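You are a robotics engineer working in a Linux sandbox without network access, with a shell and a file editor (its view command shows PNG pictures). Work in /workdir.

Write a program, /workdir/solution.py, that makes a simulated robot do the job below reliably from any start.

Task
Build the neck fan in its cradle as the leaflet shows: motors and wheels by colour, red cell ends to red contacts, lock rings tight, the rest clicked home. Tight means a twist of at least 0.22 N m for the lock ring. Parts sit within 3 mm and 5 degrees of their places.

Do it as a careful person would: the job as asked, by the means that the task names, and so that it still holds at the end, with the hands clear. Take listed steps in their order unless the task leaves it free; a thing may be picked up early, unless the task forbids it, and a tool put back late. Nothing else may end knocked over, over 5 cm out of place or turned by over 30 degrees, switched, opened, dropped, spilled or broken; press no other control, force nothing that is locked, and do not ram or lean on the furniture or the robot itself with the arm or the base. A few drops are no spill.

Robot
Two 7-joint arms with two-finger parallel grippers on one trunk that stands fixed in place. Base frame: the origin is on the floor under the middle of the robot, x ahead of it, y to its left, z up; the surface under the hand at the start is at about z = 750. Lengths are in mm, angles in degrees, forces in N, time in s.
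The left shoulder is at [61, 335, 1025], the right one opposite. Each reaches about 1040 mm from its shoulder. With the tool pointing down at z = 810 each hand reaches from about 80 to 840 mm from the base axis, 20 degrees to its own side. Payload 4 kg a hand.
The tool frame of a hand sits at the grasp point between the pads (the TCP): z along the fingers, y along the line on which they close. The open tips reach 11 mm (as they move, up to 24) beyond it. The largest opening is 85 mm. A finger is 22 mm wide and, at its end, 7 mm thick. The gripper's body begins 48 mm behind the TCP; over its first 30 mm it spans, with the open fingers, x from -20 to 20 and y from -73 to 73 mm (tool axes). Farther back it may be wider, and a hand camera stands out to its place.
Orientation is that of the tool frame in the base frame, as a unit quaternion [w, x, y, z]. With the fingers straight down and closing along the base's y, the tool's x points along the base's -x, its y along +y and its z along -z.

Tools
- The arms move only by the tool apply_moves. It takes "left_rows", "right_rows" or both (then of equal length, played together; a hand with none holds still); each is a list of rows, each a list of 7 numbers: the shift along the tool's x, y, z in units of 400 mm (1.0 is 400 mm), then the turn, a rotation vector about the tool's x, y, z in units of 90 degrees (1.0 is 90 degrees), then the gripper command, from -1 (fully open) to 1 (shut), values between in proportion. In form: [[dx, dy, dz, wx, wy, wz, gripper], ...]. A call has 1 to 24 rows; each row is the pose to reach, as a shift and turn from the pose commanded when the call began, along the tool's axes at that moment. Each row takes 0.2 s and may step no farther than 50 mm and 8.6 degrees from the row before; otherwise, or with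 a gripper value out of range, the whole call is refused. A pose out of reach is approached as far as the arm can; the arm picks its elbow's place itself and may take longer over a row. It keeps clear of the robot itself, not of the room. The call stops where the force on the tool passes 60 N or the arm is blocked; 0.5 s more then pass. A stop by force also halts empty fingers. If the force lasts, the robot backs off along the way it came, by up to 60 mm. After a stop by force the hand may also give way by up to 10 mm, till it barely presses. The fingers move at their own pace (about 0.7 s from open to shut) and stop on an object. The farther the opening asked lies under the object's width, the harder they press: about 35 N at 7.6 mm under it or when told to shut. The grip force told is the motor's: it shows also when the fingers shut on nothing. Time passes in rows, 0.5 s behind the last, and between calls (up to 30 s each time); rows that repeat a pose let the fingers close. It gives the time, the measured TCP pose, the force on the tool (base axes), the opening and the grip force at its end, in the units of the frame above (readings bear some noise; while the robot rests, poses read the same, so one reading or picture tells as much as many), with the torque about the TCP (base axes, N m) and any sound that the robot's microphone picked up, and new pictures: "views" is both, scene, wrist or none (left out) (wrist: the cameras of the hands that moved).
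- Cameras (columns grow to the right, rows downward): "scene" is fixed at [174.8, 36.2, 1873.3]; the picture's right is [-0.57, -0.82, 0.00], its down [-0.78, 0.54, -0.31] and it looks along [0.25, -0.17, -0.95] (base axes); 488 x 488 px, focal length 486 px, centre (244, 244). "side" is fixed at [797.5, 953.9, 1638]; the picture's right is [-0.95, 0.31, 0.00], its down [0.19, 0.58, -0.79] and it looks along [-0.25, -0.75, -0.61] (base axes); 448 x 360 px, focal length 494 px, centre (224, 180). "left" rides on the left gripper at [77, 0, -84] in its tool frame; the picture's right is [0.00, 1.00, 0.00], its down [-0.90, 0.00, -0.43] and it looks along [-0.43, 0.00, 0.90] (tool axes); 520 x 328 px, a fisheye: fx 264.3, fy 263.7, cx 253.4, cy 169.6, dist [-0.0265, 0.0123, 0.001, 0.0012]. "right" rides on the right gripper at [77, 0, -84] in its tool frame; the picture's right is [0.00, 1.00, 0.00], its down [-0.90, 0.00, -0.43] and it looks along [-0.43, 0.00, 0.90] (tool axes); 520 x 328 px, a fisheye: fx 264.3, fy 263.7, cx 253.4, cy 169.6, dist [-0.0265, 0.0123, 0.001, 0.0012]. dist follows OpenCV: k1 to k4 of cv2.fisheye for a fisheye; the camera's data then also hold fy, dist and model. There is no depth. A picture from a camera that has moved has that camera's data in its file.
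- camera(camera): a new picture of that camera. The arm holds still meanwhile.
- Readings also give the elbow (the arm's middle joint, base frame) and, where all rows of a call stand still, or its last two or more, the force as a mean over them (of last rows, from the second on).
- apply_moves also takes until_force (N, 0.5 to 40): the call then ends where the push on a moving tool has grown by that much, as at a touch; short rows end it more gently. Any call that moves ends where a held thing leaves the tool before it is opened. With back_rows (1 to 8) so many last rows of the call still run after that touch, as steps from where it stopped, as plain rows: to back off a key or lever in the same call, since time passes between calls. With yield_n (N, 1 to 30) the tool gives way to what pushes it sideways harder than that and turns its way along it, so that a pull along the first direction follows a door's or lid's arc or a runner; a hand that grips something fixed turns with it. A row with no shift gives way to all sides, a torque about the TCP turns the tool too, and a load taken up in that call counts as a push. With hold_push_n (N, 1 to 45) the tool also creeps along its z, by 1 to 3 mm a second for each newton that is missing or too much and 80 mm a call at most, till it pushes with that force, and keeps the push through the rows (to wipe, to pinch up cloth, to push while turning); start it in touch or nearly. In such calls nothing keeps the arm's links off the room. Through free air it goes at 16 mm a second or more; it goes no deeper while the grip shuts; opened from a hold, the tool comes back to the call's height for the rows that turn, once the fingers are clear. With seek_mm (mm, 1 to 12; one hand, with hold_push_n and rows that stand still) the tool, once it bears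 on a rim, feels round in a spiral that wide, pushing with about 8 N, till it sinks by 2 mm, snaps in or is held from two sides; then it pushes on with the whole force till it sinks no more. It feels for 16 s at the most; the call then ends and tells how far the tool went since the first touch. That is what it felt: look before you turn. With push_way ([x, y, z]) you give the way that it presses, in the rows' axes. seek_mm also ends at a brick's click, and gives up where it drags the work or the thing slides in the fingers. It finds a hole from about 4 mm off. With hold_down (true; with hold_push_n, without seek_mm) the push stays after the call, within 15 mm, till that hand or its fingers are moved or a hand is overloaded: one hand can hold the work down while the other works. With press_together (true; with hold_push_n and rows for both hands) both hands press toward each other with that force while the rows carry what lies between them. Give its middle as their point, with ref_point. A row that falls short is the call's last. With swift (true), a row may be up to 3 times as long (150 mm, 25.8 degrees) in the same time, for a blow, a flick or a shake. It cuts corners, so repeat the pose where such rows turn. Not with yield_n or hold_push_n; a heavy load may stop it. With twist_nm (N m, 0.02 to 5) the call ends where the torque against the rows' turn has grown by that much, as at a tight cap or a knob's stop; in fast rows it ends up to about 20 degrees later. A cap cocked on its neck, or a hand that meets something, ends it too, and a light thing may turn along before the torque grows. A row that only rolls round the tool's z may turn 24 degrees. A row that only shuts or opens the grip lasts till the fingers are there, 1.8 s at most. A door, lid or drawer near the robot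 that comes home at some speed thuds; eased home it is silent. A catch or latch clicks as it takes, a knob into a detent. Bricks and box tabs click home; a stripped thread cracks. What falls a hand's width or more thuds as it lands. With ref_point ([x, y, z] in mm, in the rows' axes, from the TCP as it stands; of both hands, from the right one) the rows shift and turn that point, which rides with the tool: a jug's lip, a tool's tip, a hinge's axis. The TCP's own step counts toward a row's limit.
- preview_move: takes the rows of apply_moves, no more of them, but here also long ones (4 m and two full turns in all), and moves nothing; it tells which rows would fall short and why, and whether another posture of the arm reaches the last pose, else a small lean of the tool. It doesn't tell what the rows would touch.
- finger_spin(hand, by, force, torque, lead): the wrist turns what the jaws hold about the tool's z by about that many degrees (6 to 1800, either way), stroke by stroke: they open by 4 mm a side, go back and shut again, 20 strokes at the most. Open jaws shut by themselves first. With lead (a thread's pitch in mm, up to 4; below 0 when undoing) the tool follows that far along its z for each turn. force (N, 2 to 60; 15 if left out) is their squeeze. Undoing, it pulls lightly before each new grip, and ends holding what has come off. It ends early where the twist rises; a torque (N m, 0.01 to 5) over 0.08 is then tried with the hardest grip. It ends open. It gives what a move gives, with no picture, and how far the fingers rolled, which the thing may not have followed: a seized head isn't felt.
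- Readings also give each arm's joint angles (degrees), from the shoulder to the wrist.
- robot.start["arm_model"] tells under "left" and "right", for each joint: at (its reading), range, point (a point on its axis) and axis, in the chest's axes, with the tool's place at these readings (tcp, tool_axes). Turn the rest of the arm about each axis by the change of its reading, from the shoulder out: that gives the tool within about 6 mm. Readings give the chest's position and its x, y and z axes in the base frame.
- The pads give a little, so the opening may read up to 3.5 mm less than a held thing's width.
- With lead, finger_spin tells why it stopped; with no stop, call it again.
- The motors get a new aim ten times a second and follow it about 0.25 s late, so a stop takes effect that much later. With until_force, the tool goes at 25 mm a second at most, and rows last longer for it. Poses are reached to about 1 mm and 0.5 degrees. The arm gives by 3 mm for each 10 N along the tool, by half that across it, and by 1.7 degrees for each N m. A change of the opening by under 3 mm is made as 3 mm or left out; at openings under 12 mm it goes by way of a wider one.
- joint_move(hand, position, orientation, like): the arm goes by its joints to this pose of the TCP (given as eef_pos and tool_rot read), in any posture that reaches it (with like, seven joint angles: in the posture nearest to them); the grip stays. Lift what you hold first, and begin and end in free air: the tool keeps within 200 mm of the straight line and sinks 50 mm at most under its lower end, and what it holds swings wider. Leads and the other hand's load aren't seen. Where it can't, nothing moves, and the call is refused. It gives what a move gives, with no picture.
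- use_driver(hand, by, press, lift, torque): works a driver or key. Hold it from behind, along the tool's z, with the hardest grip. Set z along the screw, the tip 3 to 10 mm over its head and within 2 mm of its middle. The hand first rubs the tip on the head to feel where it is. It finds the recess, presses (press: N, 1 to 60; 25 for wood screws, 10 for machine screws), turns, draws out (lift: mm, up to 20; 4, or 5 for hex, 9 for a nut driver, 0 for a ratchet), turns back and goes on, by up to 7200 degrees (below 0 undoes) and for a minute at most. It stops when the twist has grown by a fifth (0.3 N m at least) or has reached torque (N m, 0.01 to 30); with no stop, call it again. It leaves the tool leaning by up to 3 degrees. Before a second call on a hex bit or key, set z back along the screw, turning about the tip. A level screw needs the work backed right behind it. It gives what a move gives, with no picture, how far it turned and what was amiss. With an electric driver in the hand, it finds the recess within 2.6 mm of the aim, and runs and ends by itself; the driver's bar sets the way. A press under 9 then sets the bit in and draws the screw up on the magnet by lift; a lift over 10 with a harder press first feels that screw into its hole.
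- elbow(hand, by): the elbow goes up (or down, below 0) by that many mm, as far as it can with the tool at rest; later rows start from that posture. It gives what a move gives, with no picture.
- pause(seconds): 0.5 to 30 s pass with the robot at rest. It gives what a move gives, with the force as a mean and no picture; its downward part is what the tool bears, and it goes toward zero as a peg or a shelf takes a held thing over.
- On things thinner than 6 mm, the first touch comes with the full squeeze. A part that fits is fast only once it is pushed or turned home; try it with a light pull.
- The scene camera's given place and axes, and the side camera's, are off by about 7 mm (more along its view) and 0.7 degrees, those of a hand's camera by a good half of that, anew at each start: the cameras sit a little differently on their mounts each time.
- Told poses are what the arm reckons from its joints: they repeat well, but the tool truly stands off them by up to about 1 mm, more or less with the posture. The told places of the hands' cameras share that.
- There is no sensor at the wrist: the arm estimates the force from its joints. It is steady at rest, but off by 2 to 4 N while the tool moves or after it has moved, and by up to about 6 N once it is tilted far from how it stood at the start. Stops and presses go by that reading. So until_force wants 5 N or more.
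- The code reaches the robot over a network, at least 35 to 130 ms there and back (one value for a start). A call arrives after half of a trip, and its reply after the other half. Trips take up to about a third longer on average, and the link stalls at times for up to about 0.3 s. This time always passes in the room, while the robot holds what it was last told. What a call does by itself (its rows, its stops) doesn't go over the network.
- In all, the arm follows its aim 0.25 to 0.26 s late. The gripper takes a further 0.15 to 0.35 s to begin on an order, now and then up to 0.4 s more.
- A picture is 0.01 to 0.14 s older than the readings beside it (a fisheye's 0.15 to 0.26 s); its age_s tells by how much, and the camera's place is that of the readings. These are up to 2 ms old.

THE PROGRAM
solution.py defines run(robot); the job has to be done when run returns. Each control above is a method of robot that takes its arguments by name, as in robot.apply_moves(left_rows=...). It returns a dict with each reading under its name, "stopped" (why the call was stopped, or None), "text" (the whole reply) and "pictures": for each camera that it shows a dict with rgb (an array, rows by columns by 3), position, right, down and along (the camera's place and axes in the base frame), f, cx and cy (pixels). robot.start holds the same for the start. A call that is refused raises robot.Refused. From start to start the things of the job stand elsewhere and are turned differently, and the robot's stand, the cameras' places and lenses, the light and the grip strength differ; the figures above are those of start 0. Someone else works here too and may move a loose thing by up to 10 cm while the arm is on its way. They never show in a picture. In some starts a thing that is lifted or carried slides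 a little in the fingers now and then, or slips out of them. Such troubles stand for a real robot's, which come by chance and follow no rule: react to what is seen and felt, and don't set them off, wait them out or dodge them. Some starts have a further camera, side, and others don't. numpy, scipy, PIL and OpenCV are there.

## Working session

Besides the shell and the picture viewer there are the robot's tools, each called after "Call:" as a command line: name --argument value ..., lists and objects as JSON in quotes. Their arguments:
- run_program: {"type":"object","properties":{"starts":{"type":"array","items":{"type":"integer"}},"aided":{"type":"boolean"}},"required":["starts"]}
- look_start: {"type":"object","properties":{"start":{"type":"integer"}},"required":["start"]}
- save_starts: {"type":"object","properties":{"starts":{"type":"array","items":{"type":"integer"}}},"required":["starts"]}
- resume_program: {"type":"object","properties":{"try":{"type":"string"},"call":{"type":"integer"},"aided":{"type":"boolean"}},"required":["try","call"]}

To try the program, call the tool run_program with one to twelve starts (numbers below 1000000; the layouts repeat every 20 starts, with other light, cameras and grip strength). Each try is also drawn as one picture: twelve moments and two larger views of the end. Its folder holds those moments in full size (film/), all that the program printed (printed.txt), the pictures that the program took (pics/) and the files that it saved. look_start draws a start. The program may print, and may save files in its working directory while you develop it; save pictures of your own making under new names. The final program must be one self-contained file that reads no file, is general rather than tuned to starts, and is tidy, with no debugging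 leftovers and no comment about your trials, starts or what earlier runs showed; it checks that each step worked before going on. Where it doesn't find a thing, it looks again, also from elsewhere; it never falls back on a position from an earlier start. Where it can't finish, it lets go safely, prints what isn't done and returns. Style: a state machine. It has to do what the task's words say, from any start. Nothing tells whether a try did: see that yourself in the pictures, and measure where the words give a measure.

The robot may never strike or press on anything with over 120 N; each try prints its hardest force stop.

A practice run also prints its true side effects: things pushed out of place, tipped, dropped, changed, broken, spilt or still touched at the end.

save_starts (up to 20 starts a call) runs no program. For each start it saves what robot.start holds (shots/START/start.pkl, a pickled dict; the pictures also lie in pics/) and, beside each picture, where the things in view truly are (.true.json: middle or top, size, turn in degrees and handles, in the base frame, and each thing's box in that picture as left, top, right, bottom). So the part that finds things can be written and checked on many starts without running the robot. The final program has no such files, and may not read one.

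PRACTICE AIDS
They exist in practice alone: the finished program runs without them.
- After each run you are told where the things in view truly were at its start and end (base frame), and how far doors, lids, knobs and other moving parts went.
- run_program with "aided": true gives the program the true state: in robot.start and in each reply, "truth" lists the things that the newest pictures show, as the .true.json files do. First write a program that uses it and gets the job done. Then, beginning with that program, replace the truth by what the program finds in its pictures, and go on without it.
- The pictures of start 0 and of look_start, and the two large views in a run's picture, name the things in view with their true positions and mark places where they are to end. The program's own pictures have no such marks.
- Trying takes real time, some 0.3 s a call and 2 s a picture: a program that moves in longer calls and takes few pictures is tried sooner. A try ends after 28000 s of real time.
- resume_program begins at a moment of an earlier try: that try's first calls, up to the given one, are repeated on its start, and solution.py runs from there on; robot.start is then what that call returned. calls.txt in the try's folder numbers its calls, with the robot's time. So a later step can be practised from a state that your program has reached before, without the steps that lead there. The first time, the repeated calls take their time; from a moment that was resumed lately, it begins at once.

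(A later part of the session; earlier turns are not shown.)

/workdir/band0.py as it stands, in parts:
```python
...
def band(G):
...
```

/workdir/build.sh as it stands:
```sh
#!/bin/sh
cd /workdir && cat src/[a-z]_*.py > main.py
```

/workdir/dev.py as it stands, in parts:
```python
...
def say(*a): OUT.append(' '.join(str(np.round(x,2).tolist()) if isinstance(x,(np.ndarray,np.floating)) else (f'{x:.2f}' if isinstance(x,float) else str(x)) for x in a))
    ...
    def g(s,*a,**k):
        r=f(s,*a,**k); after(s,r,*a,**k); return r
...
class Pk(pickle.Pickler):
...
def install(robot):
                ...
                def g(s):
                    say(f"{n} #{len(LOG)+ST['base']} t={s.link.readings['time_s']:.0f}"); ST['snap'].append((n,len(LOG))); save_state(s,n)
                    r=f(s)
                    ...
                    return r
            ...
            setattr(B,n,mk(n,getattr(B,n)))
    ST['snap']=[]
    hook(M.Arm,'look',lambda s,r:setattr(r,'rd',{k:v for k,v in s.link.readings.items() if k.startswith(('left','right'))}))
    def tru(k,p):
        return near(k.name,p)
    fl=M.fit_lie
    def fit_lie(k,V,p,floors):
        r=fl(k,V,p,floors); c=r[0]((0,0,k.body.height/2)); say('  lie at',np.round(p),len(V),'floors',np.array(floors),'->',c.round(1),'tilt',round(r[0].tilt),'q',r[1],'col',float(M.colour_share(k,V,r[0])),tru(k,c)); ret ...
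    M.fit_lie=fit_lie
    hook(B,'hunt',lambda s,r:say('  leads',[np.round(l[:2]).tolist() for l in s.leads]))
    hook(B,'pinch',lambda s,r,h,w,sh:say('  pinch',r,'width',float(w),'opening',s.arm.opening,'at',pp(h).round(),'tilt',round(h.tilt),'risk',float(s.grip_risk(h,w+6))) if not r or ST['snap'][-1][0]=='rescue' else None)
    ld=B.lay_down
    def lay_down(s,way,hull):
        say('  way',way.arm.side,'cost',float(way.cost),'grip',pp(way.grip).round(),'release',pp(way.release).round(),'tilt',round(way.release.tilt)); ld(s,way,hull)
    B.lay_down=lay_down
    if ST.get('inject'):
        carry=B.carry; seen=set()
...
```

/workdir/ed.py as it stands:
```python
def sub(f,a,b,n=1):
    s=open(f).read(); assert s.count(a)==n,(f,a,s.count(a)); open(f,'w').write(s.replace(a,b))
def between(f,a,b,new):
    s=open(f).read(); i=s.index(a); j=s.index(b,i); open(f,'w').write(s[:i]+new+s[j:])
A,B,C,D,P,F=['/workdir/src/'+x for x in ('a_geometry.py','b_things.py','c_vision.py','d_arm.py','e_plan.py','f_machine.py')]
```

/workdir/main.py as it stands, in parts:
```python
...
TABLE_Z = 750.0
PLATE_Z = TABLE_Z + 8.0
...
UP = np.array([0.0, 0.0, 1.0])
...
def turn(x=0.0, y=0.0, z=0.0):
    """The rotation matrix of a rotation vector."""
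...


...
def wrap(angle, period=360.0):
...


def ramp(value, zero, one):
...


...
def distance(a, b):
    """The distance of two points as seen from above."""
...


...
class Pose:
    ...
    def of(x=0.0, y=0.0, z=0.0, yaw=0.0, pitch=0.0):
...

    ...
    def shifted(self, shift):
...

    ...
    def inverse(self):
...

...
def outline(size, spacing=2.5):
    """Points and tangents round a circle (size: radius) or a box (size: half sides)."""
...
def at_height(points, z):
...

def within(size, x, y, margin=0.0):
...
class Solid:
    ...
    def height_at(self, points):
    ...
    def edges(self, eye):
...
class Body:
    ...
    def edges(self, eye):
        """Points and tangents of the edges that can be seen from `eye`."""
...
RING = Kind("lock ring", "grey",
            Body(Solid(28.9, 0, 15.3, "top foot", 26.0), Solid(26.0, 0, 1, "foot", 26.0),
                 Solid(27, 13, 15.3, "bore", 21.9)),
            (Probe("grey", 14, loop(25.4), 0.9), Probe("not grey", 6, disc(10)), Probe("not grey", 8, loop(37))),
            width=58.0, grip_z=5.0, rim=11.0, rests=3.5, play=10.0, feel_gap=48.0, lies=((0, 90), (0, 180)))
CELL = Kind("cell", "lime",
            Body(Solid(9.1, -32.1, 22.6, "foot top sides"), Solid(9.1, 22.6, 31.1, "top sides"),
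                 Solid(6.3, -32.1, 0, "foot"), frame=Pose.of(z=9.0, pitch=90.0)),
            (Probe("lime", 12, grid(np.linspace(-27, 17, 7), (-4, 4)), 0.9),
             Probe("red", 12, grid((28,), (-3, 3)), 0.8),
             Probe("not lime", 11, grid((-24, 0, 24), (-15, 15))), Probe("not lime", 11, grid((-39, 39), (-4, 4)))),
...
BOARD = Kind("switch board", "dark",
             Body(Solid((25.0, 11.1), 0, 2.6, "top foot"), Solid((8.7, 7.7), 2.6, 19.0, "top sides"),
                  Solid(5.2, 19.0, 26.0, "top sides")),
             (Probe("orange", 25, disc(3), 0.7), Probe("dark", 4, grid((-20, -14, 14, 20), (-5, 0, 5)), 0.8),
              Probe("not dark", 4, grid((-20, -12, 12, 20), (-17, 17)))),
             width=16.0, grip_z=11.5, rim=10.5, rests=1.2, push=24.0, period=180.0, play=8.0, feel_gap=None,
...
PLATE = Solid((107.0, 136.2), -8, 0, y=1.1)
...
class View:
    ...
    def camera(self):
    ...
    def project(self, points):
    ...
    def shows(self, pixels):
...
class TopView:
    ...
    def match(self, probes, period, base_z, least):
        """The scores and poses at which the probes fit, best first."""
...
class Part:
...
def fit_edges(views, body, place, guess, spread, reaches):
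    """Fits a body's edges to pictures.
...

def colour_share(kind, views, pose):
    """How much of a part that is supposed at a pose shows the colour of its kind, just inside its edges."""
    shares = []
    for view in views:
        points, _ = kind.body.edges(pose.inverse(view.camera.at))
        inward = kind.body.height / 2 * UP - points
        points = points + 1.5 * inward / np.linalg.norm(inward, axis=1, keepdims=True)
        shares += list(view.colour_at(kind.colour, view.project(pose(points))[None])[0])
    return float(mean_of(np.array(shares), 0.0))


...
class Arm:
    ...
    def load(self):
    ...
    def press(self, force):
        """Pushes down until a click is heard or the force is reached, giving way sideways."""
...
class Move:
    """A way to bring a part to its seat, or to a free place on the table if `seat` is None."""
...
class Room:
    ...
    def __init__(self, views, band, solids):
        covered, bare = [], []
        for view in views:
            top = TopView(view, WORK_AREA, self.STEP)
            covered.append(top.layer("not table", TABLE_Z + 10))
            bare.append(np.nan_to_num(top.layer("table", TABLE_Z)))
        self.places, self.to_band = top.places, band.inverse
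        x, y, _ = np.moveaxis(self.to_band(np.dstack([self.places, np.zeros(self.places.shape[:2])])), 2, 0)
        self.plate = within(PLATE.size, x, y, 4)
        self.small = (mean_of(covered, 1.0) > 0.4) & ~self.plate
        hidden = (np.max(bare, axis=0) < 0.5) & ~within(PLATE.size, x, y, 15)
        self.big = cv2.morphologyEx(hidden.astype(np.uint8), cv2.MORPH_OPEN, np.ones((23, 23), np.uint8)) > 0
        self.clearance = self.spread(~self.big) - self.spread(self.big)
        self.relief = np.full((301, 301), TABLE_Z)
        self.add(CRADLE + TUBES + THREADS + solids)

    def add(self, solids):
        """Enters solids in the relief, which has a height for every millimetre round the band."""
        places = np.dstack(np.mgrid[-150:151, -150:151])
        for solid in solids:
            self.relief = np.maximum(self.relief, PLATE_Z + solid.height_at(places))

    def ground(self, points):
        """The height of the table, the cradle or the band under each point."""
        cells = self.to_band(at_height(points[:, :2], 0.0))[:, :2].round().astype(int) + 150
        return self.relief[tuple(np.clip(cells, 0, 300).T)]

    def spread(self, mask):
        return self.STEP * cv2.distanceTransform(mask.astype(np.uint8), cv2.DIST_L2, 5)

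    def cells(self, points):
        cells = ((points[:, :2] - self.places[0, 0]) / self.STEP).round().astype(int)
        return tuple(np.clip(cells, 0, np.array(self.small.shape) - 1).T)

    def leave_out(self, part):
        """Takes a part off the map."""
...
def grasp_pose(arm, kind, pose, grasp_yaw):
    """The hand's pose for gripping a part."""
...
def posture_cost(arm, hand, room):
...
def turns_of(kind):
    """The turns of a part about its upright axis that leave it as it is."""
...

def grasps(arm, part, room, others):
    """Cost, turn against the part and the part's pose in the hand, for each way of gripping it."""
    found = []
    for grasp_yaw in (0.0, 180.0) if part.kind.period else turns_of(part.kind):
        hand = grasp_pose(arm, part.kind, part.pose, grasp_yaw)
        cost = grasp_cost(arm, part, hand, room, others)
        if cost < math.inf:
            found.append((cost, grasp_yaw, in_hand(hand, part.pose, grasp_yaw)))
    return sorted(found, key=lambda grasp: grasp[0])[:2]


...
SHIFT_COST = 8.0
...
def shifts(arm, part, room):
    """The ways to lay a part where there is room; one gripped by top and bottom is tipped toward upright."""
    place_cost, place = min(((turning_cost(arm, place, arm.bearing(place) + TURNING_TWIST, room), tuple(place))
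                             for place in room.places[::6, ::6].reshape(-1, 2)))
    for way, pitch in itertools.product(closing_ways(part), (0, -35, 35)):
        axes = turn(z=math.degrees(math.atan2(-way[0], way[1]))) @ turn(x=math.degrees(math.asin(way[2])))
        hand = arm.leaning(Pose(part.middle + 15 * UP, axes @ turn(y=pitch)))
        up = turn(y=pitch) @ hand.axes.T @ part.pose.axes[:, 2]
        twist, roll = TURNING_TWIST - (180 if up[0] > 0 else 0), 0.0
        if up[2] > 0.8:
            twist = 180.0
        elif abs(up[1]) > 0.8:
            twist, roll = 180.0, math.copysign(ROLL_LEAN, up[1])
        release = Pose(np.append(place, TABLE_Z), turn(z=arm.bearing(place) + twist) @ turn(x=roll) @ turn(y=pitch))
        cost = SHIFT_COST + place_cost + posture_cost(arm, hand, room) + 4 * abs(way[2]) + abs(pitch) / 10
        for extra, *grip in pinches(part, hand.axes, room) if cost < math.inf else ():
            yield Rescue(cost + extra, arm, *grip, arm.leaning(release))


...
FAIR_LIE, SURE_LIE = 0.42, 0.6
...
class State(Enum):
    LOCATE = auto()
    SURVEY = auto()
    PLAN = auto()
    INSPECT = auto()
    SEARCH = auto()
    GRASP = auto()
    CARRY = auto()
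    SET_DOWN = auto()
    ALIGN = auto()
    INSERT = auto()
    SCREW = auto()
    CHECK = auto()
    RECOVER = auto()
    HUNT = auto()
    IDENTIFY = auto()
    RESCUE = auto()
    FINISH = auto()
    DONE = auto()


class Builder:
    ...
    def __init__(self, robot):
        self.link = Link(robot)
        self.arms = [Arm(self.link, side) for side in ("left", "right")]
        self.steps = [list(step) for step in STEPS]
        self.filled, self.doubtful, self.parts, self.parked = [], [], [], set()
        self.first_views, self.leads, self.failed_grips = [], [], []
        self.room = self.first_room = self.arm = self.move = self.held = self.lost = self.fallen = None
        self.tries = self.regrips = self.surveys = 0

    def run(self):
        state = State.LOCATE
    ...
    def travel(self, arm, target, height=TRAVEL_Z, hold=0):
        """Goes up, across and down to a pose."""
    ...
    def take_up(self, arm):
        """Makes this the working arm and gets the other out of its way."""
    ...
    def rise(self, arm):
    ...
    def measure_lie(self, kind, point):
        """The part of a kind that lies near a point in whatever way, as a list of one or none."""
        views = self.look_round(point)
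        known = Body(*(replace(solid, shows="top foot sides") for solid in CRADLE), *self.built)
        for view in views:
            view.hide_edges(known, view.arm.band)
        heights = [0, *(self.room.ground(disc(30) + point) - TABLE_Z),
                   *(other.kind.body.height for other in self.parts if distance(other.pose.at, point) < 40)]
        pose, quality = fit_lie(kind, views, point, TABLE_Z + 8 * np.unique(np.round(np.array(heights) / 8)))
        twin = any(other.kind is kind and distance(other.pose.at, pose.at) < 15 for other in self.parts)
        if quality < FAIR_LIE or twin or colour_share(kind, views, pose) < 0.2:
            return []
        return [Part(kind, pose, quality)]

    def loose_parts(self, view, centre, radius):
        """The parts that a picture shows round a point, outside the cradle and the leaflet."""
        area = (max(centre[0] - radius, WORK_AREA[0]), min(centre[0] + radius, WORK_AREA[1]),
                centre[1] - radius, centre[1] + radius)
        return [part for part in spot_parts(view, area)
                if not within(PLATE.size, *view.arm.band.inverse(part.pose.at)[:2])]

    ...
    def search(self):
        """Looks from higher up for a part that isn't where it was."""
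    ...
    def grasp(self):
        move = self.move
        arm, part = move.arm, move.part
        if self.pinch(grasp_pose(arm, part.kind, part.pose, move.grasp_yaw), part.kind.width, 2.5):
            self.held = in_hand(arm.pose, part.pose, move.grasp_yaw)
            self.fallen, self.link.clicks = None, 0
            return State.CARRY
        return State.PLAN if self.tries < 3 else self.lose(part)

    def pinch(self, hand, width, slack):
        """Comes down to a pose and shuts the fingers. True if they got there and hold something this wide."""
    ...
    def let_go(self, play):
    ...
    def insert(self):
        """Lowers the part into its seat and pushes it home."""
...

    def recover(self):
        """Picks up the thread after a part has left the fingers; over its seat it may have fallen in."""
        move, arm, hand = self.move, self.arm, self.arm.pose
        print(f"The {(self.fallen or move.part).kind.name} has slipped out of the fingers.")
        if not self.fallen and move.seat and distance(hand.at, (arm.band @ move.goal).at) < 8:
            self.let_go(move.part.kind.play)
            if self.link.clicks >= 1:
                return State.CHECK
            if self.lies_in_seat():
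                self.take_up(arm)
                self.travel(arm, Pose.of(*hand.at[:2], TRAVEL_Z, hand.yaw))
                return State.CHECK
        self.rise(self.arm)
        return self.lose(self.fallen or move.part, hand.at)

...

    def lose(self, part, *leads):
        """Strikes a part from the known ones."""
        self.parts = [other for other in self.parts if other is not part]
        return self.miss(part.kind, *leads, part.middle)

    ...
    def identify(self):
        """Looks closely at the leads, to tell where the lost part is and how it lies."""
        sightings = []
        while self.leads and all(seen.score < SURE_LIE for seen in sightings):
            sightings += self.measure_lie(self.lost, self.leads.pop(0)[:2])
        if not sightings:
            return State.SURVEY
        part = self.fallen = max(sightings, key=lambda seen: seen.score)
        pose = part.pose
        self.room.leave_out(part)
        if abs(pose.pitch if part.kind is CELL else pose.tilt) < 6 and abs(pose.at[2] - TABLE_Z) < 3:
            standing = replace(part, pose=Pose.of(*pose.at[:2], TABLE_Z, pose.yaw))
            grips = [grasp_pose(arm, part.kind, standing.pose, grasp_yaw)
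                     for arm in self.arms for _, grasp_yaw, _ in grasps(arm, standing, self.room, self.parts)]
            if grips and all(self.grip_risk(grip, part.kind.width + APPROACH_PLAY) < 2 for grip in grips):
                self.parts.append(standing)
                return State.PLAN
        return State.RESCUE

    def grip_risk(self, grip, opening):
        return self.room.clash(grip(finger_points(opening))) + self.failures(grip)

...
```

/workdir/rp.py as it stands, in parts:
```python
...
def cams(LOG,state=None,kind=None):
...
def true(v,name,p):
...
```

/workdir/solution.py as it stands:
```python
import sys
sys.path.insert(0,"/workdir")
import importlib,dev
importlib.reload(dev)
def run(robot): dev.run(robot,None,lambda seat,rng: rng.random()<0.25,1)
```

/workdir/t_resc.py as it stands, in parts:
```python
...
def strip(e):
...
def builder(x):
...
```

```bash
cd /workdir; for s in 90 91 92 93 94 95 96 97 99; do grep -E "^==|SLIP|lie at|pinch|^check|^survey" runs/044_start$s/trace.txt | python3 -c "
import sys,re,json
out=[];on=False;h=''
for l in sys.stdin:
    if l.startswith('=='):
        if on and out: print('$s',' '.join(out)[:230])
        on=False; out=[]; h=l[4:14].strip()
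    elif 'SLIP' in l: on=True; out=[h,'S' if 'over' in l else 'W']
    elif on and 'lie at' in l:
        m=re.search(r'-> (\[.*?\]) tilt (\d+) q ([\d.]+) col \S+ TRUE (\[.*?\]) y\S+ t(\d+)',l); a,b=json.loads(m[1]),json.loads(m[4]); e=max(abs(x-y) for x,y in zip(a,b))
        out.append(f'z{b[2]:.0f}t{m[5]}'+(f'>{m[2]}' if abs(int(m[2])-int(m[5]))>9 else '')+(f'ERR{e:.0f}' if e>2.5 else '')+'q'+m[3][1:])
    elif on and 'pinch' in l: out.append('P'+('+' if 'True' in l else '-'))
    elif on: out.append(l[:3].upper())
if on: print('$s',' '.join(out)[:230])
"; done; tail -4 t_resc.py | cut -c1-260
```

```text
90 intake gri S z795t1q.88 z795t1q.84 P+ z759t0q.83
90 cell (blue W z762t97>5q.87
91 red motor S z780t76q.74 z780t76q.68 P+ z759t90q.53 P+ z761t0q.57 z761t0q.55
91 red wheel W z761t180>169ERR70q.45 z761t180q.93 P+ z761t180q.82 P+ z761t0q.80
91 arm cover S z782t2q.83 z782t2ERR22q.72 P+ z759t0q.94
92 red motor W z759t90q.61 P+ z759t90q.68 P+ z759t90q.70 P+ z759t90q.70 P+ z759t90q.71 P+ z759t90q.68 P+ z760t180q.90 P+ z759t90q.67 P+ z759t90q.72 P+ z760t180q.89 P+ z761t179q.91 P+ z759t90q.69 P+ z759t90q.70 P+ z759t90q.64 P+ z759t
92 blue motor S z783t90q.74 z783t90q.73 P- z783t90q.77 P+ z759t90q.73 P+ z761t0q.76
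92 intake gri S z795t1q.73 CHE
92 lock ring S z791t0>94ERR11q.54 z791t0>92ERR11q.53 z791t0>90ERR195q.01 P- z791t0q.61 P+ z783t0>12ERR206q.14 z783t0>89ERR63q.42 z783t0>93ERR109q.46 z783t0>82ERR166q.32 z783t0ERR25q.52 P+ z783t0ERR365q.13 z783t0>89ERR85q.33 z783t0>97
93 blue motor W z761t0q.62 P+ z761t0q.73
93 blue wheel S z798t14q.60 z798t14q.79 P+ z761t0q.83
93 cell (blue S z780t119>5q.81 CHE z779t91>17q.73 P+ z759t90>2q.85
93 arm cover S z784t4q.86 z784t4ERR34q.42 z784t4>84ERR57q.41 z784t4>78ERR38q.43 z759t0>89ERR81q.33 z784t4q.89 P+ z759t0q.94
93 switch cov S z783t0q.91 CHE
94 red motor W z759t90>178ERR104q.56 z759t90q.60 P+ z759t90q.60 P+ z761t0q.69
94 intake gri W z759t180q.70 P+ z759t0q.87
94 arm cover S z778t0q.94 CHE
94 switch boa S z791t0q.72 z791t0q.68 P+ z764t0q.86
95 red motor S z781t59q.60 z781t59q.80 P+ z759t90q.62 P+ z761t0q.72
95 red wheel S z791t7q.80 CHE
95 arm cover W z767t0ERR67q.00 z767t0ERR11q.57 z767t0ERR36q.48 z767t0>89ERR26q.45 z767t0>179ERR70q.73 P+ z767t0>85ERR230q.58 z767t0ERR92q.16 z767t0>180ERR290q.61 P+ z767t0ERR165q.19 z767t0ERR70q.18 z767t0ERR53q.15 z767t0>88ERR90q.33 
96 lock ring W z758t0q.89
96 cell (blue S z780t15q.83 z780t15q.84 P+ z759t0q.91
96 arm cover S z782t2q.71 z782t2ERR42q.48 z782t2q.79 P+ z759t0q.92
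96 arm cover S z784t4q.85 z784t4ERR53q.50 z784t4ERR35q.42 z784t4>92ERR216q.40 z784t4ERR217q.35 z784t4q.87 P+ z759t0q.99
96 switch boa S z791t0q.84 z791t0q.77 P+ z764t0q.87
97 intake gri W z759t0q.85
97 cell (red W z767t30>6ERR39q.33 z767t30>2q.74 P- z767t30>2q.74 P+ z759t30>1q.88
97 arm cover S z778t0q.83 CHE
97 switch cov S z785t6q.89 CHE
99 red wheel S z791t35>167ERR33q.51 z791t35>141ERR11q.60 P+ z761t0q.76
99 cell (blue W z759t61>1q.75 P+ z759t60>3q.72
            ims.append(im)
        elif only: ims.append(rp.overlay(V[1],k.body,[pose],130,2,str(n)))
        print()
    if ims: rp.sheet(ims,4,'a.png')
```

```bash
cd /workdir; awk '/^==  blue motor/{exit} /SLIP/{p=1} p' runs/044_start92/trace.txt | grep -E "lie at|way|touch|pinch" | sed -E 's/lie at .* -> //; s/ q .*TRUE/ T/; s/\.0([], ])/\1/g; s/ z\[.*//; s/  way right cost/ R/; s/  way left cost/ L/; s/pinch True width/w/; s/ at \[.*//; s/ +touch/ t/' | paste - - - - | cut -c1-230 | head -22
```

```text
   ! SLIP on the way d 125 [363, -86, 838]	  [353.1, -95.4, 757.4] tilt 92 T [353, -95, 759] y18 t90	  w 20.80 opening 21.20	 R 9.70 grip [353, -96, 777, -161, -0] release [494, -394, 750, 172, -0] tilt 40
  [485.7, -417.2, 758.5] tilt 88 T [486, -417, 759] y-8 t90	  w 20.80 opening 21.20	 R 9.72 grip [486, -416, 778, 172, -0] release [494, -412, 750, 169, -0] tilt 40	  [487.4, -433.6, 757.4] tilt 89 T [488, -433, 759] y-9 t90
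  w 20.80 opening 21.20	 R 9.61 grip [487, -433, 777, 171, -0] release [494, -412, 750, 169, -0] tilt 40	  [494.7, -430.7, 758.2] tilt 88 T [495, -430, 759] y-12 t90	  w 20.80 opening 21.20
 R 9.64 grip [495, -430, 778, 168, -0] release [494, -412, 750, 169, -0] tilt 40	  [490.2, -427.2, 758.2] tilt 88 T [491, -427, 759] y-11 t90	  w 20.80 opening 21.20	 R 9.72 grip [490, -427, 778, 169, -0] release [494, -412, 750, 
  [473.4, -459.3, 758.1] tilt 90 T [474, -459, 759] y-36 t90	  w 20.80 opening 20.70	 R 9.60 grip [473, -459, 778, 145, -0] release [494, -412, 750, 169, -0] tilt 40	  [500.1, -377.6, 759.9] tilt 176 T [501, -377, 760] y85 t180
  w 18.38 opening 17.70	 R 3.56 grip [500, -370, 777, -88, -52] release [500, -370, 750, 92, 72] tilt 72	  [501.9, -396.9, 757.8] tilt 88 T [502, -396, 759] y-177 t90	  w 20.80 opening 20.70
 R 9.67 grip [502, -396, 777, -178, -0] release [494, -412, 750, 169, -0] tilt 40	  [488, -427.1, 758] tilt 89 T [488, -427, 759] y169 t90	  w 20.80 opening 21.20	 R 9.66 grip [488, -427, 777, 169, -0] release [494, -412, 750, 169
  [486.4, -445.8, 759.8] tilt 177 T [487, -446, 760] y-134 t180	  w 17.50 opening 17.90	 R 9.56 grip [487, -445, 782, 146, -0] release [494, -412, 750, 79, -0] tilt 0	 t [493.6, -411.8, 780.8]
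  [492.8, -412.2, 759.7] tilt 177 T [493, -412, 761] y160 t179	  w 18.22 opening 17.70	 R 2.12 grip [495, -399, 777, -96, -52] release [495, -399, 750, 84, 72] tilt 72	  [490.3, -426.6, 757.7] tilt 90 T [491, -426, 759] y-7 t90
  w 20.80 opening 20.70	 R 9.59 grip [490, -427, 777, 173, -0] release [494, -412, 750, 169, -0] tilt 40	  [474.9, -425.1, 758.1] tilt 89 T [475, -424, 759] y171 t90	  w 20.80 opening 21.20
 R 9.61 grip [475, -425, 778, 171, -0] release [494, -412, 750, 169, -0] tilt 40	  [495.9, -464, 758.9] tilt 90 T [496, -464, 759] y-165 t90	  w 20.80 opening 21.20	 R 9.61 grip [496, -464, 778, -165, -0] release [494, -412, 750, 
  [498.6, -394.9, 758.2] tilt 90 T [499, -395, 759] y170 t90	  w 17.43 opening 17.90	 R 3.44 grip [500, -387, 779, -101, -28] release [500, -387, 750, 79, 62] tilt 62	  [495.7, -406.6, 760.5] tilt 1 T [496, -406, 761] y5 t0
 t [0.39, -0.02, 1.2]	 t [-0.35, -0.01, 0.1]		
```

```bash
cd /workdir; cp -r src bak/src_044; cat > /tmp/e9.py <<'E'
import sys; sys.path.insert(0,'/workdir')
from ed import *
between(C,'def fit_lie(','def colour_share(','''def lie_guesses(kind, point, floors):
    """The poses from which a search for a fallen part sets out."""
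    for roll, pitch in ((0, 0), *kind.lies):
        turns = (kind.period or 1.0) if (roll + pitch) % 180 == 0 else 360.0
        shifts = np.vstack([(0, 0), outline(7.0, 7.0)[0]] + ([outline(14.0, 7.0)[0]] if turns == 1 else []))
        for yaw, shift, floor in itertools.product(np.arange(0, turns, 20.0), shifts, floors):
            lie = Pose(np.zeros(3), turn(z=yaw) @ turn(roll, pitch))
            hull = lie(kind.body.hull)
            centre = (hull.min(axis=0) + hull.max(axis=0)) / 2
            yield lie.shifted(np.append(point[:2] + shift - centre[:2], floor - hull[:, 2].min()))


def fit_lie(kind, views, guesses, room):
    """A part that may lie any way up, as the best fit from some guesses shows it."""
    body, middle = kind.body, Pose.of(z=kind.body.height / 2)

    def fit(guess, slack, reaches):
        """The part and its merit, which counts the edges that are found against those that are missing."""
        def pose_of(values):
            return Pose(values[:3], turn(*values[3:]) @ guess.axes) @ middle.inverse

        values, quality = fit_edges(views, body, lambda view, values: view.camera.inverse @ pose_of(values),
                                    [*(guess @ middle).at, 0, 0, 0], (5, 5, slack, 2 * slack, 2 * slack, 8), reaches)
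        pose = pose_of(values)
        shown = np.concatenate([view.shows(view.project(pose(body.edges(pose.inverse(view.camera.at))[0])))
                                for view in views])
        score = quality * ramp(shown.mean(), 0.1, 0.4) - 0.1 * max(room.depth(pose(body.hull)) - 1, 0)
        return (score - 0.4) * math.sqrt(max(shown.sum(), 100)), Part(kind, pose, score)

    def ranked(fits):
        return [part for _, part in sorted(fits, key=lambda fit: -fit[0])]

    flips = [middle @ Pose(z * UP, turn(x=180)) @ middle.inverse for z in (-4, -2, 0, 2, 4) if kind.lies]
    slides = [Pose.of(x=x) for x in range(-42, 43, 6) if kind.period and 0 < abs(x) < body.hull[:, 0].max()]
    best = ranked(fit(guess, slack, (12, 7, 4, 3)) for guess, slack in zip(guesses, itertools.cycle((2.0, 0.1))))
    for _ in range(3):
        poses = [part.pose for part in best[:8]] + [best[0].pose @ change for change in flips + slides]
        best = ranked(fit(pose, 2.0, (5, 3, 2, 2)) for pose in poses)
    return best[0]


''')
sub(P,'''            self.relief = np.maximum(self.relief, PLATE_Z + solid.height_at(places))

    def ground(self, points):
        """The height of the table, the cradle or the band under each point."""
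        cells = self.to_band(at_height(points[:, :2], 0.0))[:, :2].round().astype(int) + 150
        return self.relief[tuple(np.clip(cells, 0, 300).T)]
''','''            self.relief = np.maximum(self.relief, PLATE_Z + solid.height_at(places))
        self.core = cv2.erode(self.relief, np.ones((5, 5), np.uint8))

    def relief_cells(self, points):
        cells = self.to_band(at_height(points[:, :2], 0.0))[:, :2].round().astype(int) + 150
        return tuple(np.clip(cells, 0, 300).T)

    def ground(self, points):
        """The height of the table, the cradle or the band under each point."""
        return self.relief[self.relief_cells(points)]

    def depth(self, points):
        """How far the deepest tenth of some points would lie inside the table, the cradle or the band."""
        return np.sort(self.core[self.relief_cells(points)] - points[:, 2])[-len(points) // 10:].mean()
''')
sub(P,'''        self.relief = np.full((301, 301), TABLE_Z)''','''        self.relief = self.core = np.full((301, 301), TABLE_Z)''')
sub(P,'''def grasps(arm, part, room, others):''','''def grasp_yaws(kind):
    return (0.0, 180.0) if kind.period else turns_of(kind)


def grasps(arm, part, room, others):''')
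sub(P,'for grasp_yaw in (0.0, 180.0) if part.kind.period else turns_of(part.kind):','for grasp_yaw in grasp_yaws(part.kind):')
sub(P,'''        cost = SHIFT_COST + place_cost + posture_cost(arm, hand, room) + 4 * abs(way[2]) + abs(pitch) / 10
''','''        cost = SHIFT_COST + place_cost + posture_cost(arm, hand, room) + 4 * abs(way[2]) + abs(pitch) / 10
        if roll and part.kind.body.height > part.kind.width:    # a slender part falls back on its side
            cost += SHIFT_COST
''')
between(F,'''        pose, quality = fit_lie(''','''    def loose_parts(''','''        floors = TABLE_Z + 8 * np.unique(np.round(np.array(heights) / 8))
        seated = [self.resting(self.arm, seat) for seat in self.steps[0] if seat.kind is kind]
        guesses = [pose for pose in seated if distance(pose.at, point) < 40] + list(lie_guesses(kind, point, floors))
        part = fit_lie(kind, views, guesses, self.room)
        twin = any(other.kind is kind and distance(other.pose.at, part.pose.at) < 15 for other in self.parts)
        return [] if part.score < FAIR_LIE or twin or colour_share(kind, views, part.pose) < 0.2 else [part]

    @staticmethod
    def resting(arm, seat):
        """The pose of a part that lies in its seat but isn't home yet."""
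        return (arm.band @ seat.pose).shifted(seat.kind.rests * UP)

    def seat_under(self, part):
        """The open seat in which a fallen part lies squarely, or None."""
        kind = part.kind
        for seat in self.steps[0]:
            pose = self.resting(self.arm, seat).inverse @ part.pose
            x, y, z = replace(part, pose=pose).middle - kind.body.height / 2 * UP
            tilt = {CELL: abs(pose.pitch), RING: abs(wrap(pose.tilt, 180))}.get(kind, pose.tilt)
            turned = abs(wrap(pose.yaw, kind.period)) if kind.period else 0.0
            if seat.kind is kind and math.hypot(x, y) < 4 and z < 3.5 and tilt < 12 and turned < 8:
                return seat
        return None

''')
between(F,'''    def recover(self):''','''    def lose(self''','''    def recover(self):
        """Picks up the thread after a part has left the fingers, which it also does when it clicks home."""
        move, arm = self.move, self.arm
        if not self.fallen and move.seat and distance(arm.pose.at, (arm.band @ move.goal).at) < 8:
            self.let_go(move.part.kind.play)
            if self.link.clicks >= 1:
                return State.CHECK
        part = self.fallen or move.part
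        print(f"The {part.kind.name} has slipped out of the fingers.")
        self.rise(arm)
        return self.lose(part, arm.pose.at)

''')
sub(F,'''        pose = part.pose
        self.room.leave_out(part)
''','''        if self.seat_under(part) and (part.kind is RING or self.link.clicks >= 1 or not self.settled):
            return State.SETTLE
        pose = part.pose
        self.room.leave_out(part)
''')
sub(F,'''    def grip_risk(self''','''    def settle(self):
        """Brings home a part that has fallen into its seat. Lifting a lock ring off its thread would lift the band."""
        part, seat = self.fallen, self.seat_under(self.fallen)
        kind = part.kind
        hands = {(arm, yaw): grasp_pose(arm, kind, self.resting(arm, seat), yaw)
                 for arm in self.arms for yaw in grasp_yaws(kind)}
        arm, yaw = min(hands, key=lambda way: posture_cost(way[0], hands[way], self.room))
        self.move, self.settled = Move(0.0, arm, part, yaw, seat.pose, seat), True
        self.parts.append(part)
        self.take_up(arm)
        arm.gap = kind.width + kind.play
        self.travel(arm, hands[arm, yaw].shifted(30 * UP))
        if kind in (RING, BOARD) and not self.pinch(hands[arm, yaw], kind.width, 2.5):
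            return self.lose(part)
        if kind is BOARD and self.link.clicks < 1:
            arm.press(kind.push)
        if kind is RING:
            return State.SCREW
        self.let_go(kind.play)
        return State.CHECK

    def grip_risk(self''')
sub(F,'''    RESCUE = auto()''','''    SETTLE = auto()
    RESCUE = auto()''')
sub(F,'''            self.fallen, self.link.clicks = None, 0
''','''            self.fallen, self.settled, self.link.clicks = None, False, 0
''')
sub(F,'''        self.tries = self.regrips = self.surveys = 0
''','''        self.tries = self.regrips = self.surveys = 0
        self.settled = False
''')
between('/workdir/dev.py','    def fit_lie(k,V,p,floors):','    M.fit_lie=fit_lie','''    def fit_lie(k,V,G,room):
        r=fl(k,V,G,room); c=r.middle; say('  lie at',np.round(np.median([g((0,0,k.body.height/2)) for g in G],axis=0)[:2]),len(V),'->',c.round(1),'tilt',round(r.pose.tilt),'q',float(r.score),'col',float(M.colour_share(k,V,r.pose)),tru(k,c)); return r
''')
E
python /tmp/e9.py; ./build.sh; cat > t_lie.py <<'E'
"""offline test of measure_lie on the looks of runs (cached in lie.pkl)"""
import sys,glob,pickle,os,re,time,numpy as np,rp,main as M
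from t_resc import strip
def cache(pats):
    out=[]
    for d in sorted(x for p in pats for x in glob.glob(f'runs/{p}*')):
        s,L=pickle.load(open(d+'/log.pkl','rb')); call=0; cams=sorted(rp.cams(L,'identify')+rp.cams(L,'recover')); seen=set()
        for l in open(d+'/trace.txt'):
            m=re.match(r'(\w+) #(\d+)',l)
            if m: call=int(m[2])
            m=re.match(r'  lie at \[([-\d.]+), ([-\d.]+)\] (\d)',l)
            if not m or m[3]=='0': continue
            p=np.array([float(m[1]),float(m[2])]); cs=[i for i in cams if i>call][:int(m[3])]; call=cs[-1]; st=L[cs[0]-1][4]
            if any(t['name']=='neck band' and abs(t['centre'][0]-550)>5 for t in st['truth']): break
            key=(st['kind'],*(p/6).round())
            if key in seen: continue
            seen.add(key); out.append(dict(run=d[5:],kind=st['kind'],point=p,close=[strip(L[i-1]) for i in cs],hunt=None,filled=st['filled'],old=l))
    pickle.dump(out,open('lie.pkl','wb')); print(len(out))
if sys.argv[1]=='cache': cache(sys.argv[2:]); sys.exit()
from t_resc import builder
S=pickle.load(open(sys.argv[1],'rb')); part,of=int(sys.argv[2]),int(sys.argv[3]); n0=0
for n,x in enumerate(S):
    on=M.within(M.PLATE.size,*M.Pose(*x['close'][0][4]['band']).inverse((*x['point'],0))[:2],25)
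    if not on and sys.argv[4]=='plate': continue
    n0+=1
    if n0%of!=part: continue
    b,V=builder(x); k=rp.K[x['kind']]; t0=time.time(); fl=M.fit_lie; got=[]; b.arm=V[0].arm
    b.steps=[r for st in M.STEPS if (r:=[s for s in st if s not in b.filled])]
    M.fit_lie=lambda *a:got.append(fl(*a)) or got[0]; r=b.measure_lie(k,x['point']); M.fit_lie=fl
    p=got[0]; t=rp.true(V[0],k.name,p.middle); e=np.abs(p.middle-t['centre']).max(); away=M.distance(t['centre'],x['point'])
    print(n,x['run'][-2:],k.name[-9:],'away%d z%d t%d>%d'%(away,t['centre'][2],t['tilt'],p.pose.tilt),'e%.0f q%.2f %.0fs'%(e,p.score,time.time()-t0),'take' if r else '-','SEAT' if r and b.seat_under(p) else '','WRONG' if r and e>3 else '',flush=True)
E
python t_lie.py cache 044; export OMP_NUM_THREADS=1; (timeout 500 python t_lie.py lie.pkl 0 2 plate > /tmp/l0.txt 2>&1 & timeout 500 python t_lie.py lie.pkl 1 2 plate > /tmp/l1.txt 2>&1; wait); sort -n /tmp/l0.txt /tmp/l1.txt | paste - - | cut -c1-150
```

```text
103
                      ~~~~^^^^^^^^^^^	    b,V=builder(x); k=rp.K[x['kind']]; t0=time.time(); fl=M.fit_lie; got=[]; b.arm=V[0].arm
  File "/workdir/t_lie.py", line 27, in <module>	0 90 ke grille away4 z795 t1>0 e0 q0.76 14s take  
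KeyError: None	Traceback (most recent call last):
3 91 red motor away3 z780 t76>79 e1 q0.74 7s take  	7 91 red wheel away75 z761 t180>167 e74 q0.37 23s -  
11 91 arm cover away2 z782 t2>1 e0 q0.83 23s take  	12 91 arm cover away23 z782 t2>1 e0 q0.84 23s take  
28 92 lue motor away11 z783 t90>84 e1 q0.74 8s take  	29 92 lue motor away7 z783 t90>85 e1 q0.73 9s take  
30 92 lue motor away3 z783 t90>87 e1 q0.77 8s take  	33 92 ke grille away4 z795 t1>0 e1 q0.92 14s take SEAT 
34 92 lock ring away0 z791 t0>178 e0 q0.49 16s take SEAT 	36 92 lock ring away5 z791 t0>179 e0 q0.45 23s take SEAT 
37 92 lock ring away205 z783 t0>174 e197 q0.13 8s -  	38 93 lue motor away1 z761 t0>1 e1 q0.63 4s take  
40 93 lue wheel away19 z798 t14>11 e2 q0.60 22s take  	41 93 lue wheel away2 z798 t14>14 e0 q0.79 29s take  
43 93 cell away3 z780 t119>6 e0 q0.81 8s take SEAT 	45 93 arm cover away7 z784 t4>3 e1 q0.86 25s take  
46 93 arm cover away42 z784 t4>4 e1 q0.94 25s take  	47 93 arm cover away58 z784 t4>87 e37 q0.50 23s take  WRONG
48 93 arm cover away44 z784 t4>80 e20 q0.52 29s take  WRONG	50 93 arm cover away5 z784 t4>3 e1 q0.89 22s take  
52 93 tch cover away1 z783 t0>0 e1 q0.82 21s take SEAT 	53 94 red motor away107 z759 t90>171 e120 q0.33 7s -  
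59 94 arm cover away0 z778 t0>1 e1 q0.94 23s take SEAT 	60 94 tch board away5 z791 t0>0 e1 q0.72 19s take  
62 95 red motor away6 z781 t59>63 e1 q0.67 7s take  	63 95 red motor away1 z781 t59>62 e1 q0.80 9s take  
66 95 red wheel away1 z791 t7>6 e1 q0.80 22s take  	69 95 arm cover away71 z767 t0>92 e75 q0.41 23s -  
71 95 arm cover away42 z767 t0>0 e0 q0.80 11s take  	73 95 arm cover away74 z767 t0>82 e78 q0.52 18s take  WRONG
78 96 arm cover away5 z782 t2>0 e1 q0.71 23s take  	80 96 arm cover away13 z782 t2>0 e1 q0.79 19s take  
83 96 arm cover away53 z784 t4>12 e29 q0.51 22s take  WRONG	88 96 tch board away9 z791 t0>127 e10 q0.47 20s take  WRONG
92 97 cell away57 z767 t30>5 e39 q0.33 8s -  	94 97 cell away1 z767 t30>1 e1 q0.74 9s take  
97 97 tch cover away1 z785 t6>5 e0 q0.89 21s take SEAT 	99 99 red wheel away7 z791 t35>142 e12 q0.59 23s take  WRONG
```

```bash
cd /workdir; ls; wc -l src/*.py main.py; cat build.sh res.sh; diff <(cat bak/src_044/*.py) <(cat src/*.py) | wc -l
```

```text
G.pkl
G1.pkl
__pycache__
bak
band0.py
band1.py
build.sh
cal.pkl
calls.py
cam0.py
cells.py
col0.py
col1.py
dev.py
drops.py
ed.py
ex0.py
ex1.py
exp.py
feel.py
fit0.py
gen.py
held.pkl
ident.pkl
lastv.py
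lay.py
lib0.py
lie.pkl
main.py
mos.py
noclick.py
optm.py
parts0.py
pics
posts.py
res.sh
resc.pkl
rp.py
runs
seq.py
shots
solution.py
src
start0
summ.py
swiv.py
t_cal.py
t_detect.py
t_held.py
t_ident.py
t_lie.py
t_plan.py
t_resc.py
tab.py
tr.sh
v
ways.py
   191 src/a_geometry.py
   169 src/b_things.py
   311 src/c_vision.py
   182 src/d_arm.py
   289 src/e_plan.py
   675 src/f_machine.py
  1817 main.py
  3634 total
#!/bin/sh
cd /workdir && cat src/[a-z]_*.py > main.py
#!/bin/sh
# res.sh [rundir call state] : writes the dev solution.py ; INJ='lambda seat,rng: ...' throws parts
cd /workdir; ./build.sh; R=None
if [ -n "$1" ]; then R="(\"$(basename runs/$1*)\",$2,\"$3\")"; fi
printf 'import sys\nsys.path.insert(0,"/workdir")\nimport importlib,dev\nimportlib.reload(dev)\ndef run(robot): dev.run(robot,%s,%s,%s)\n' "$R" "${INJ:-None}" "${SEED:-0}" > solution.py
193
```

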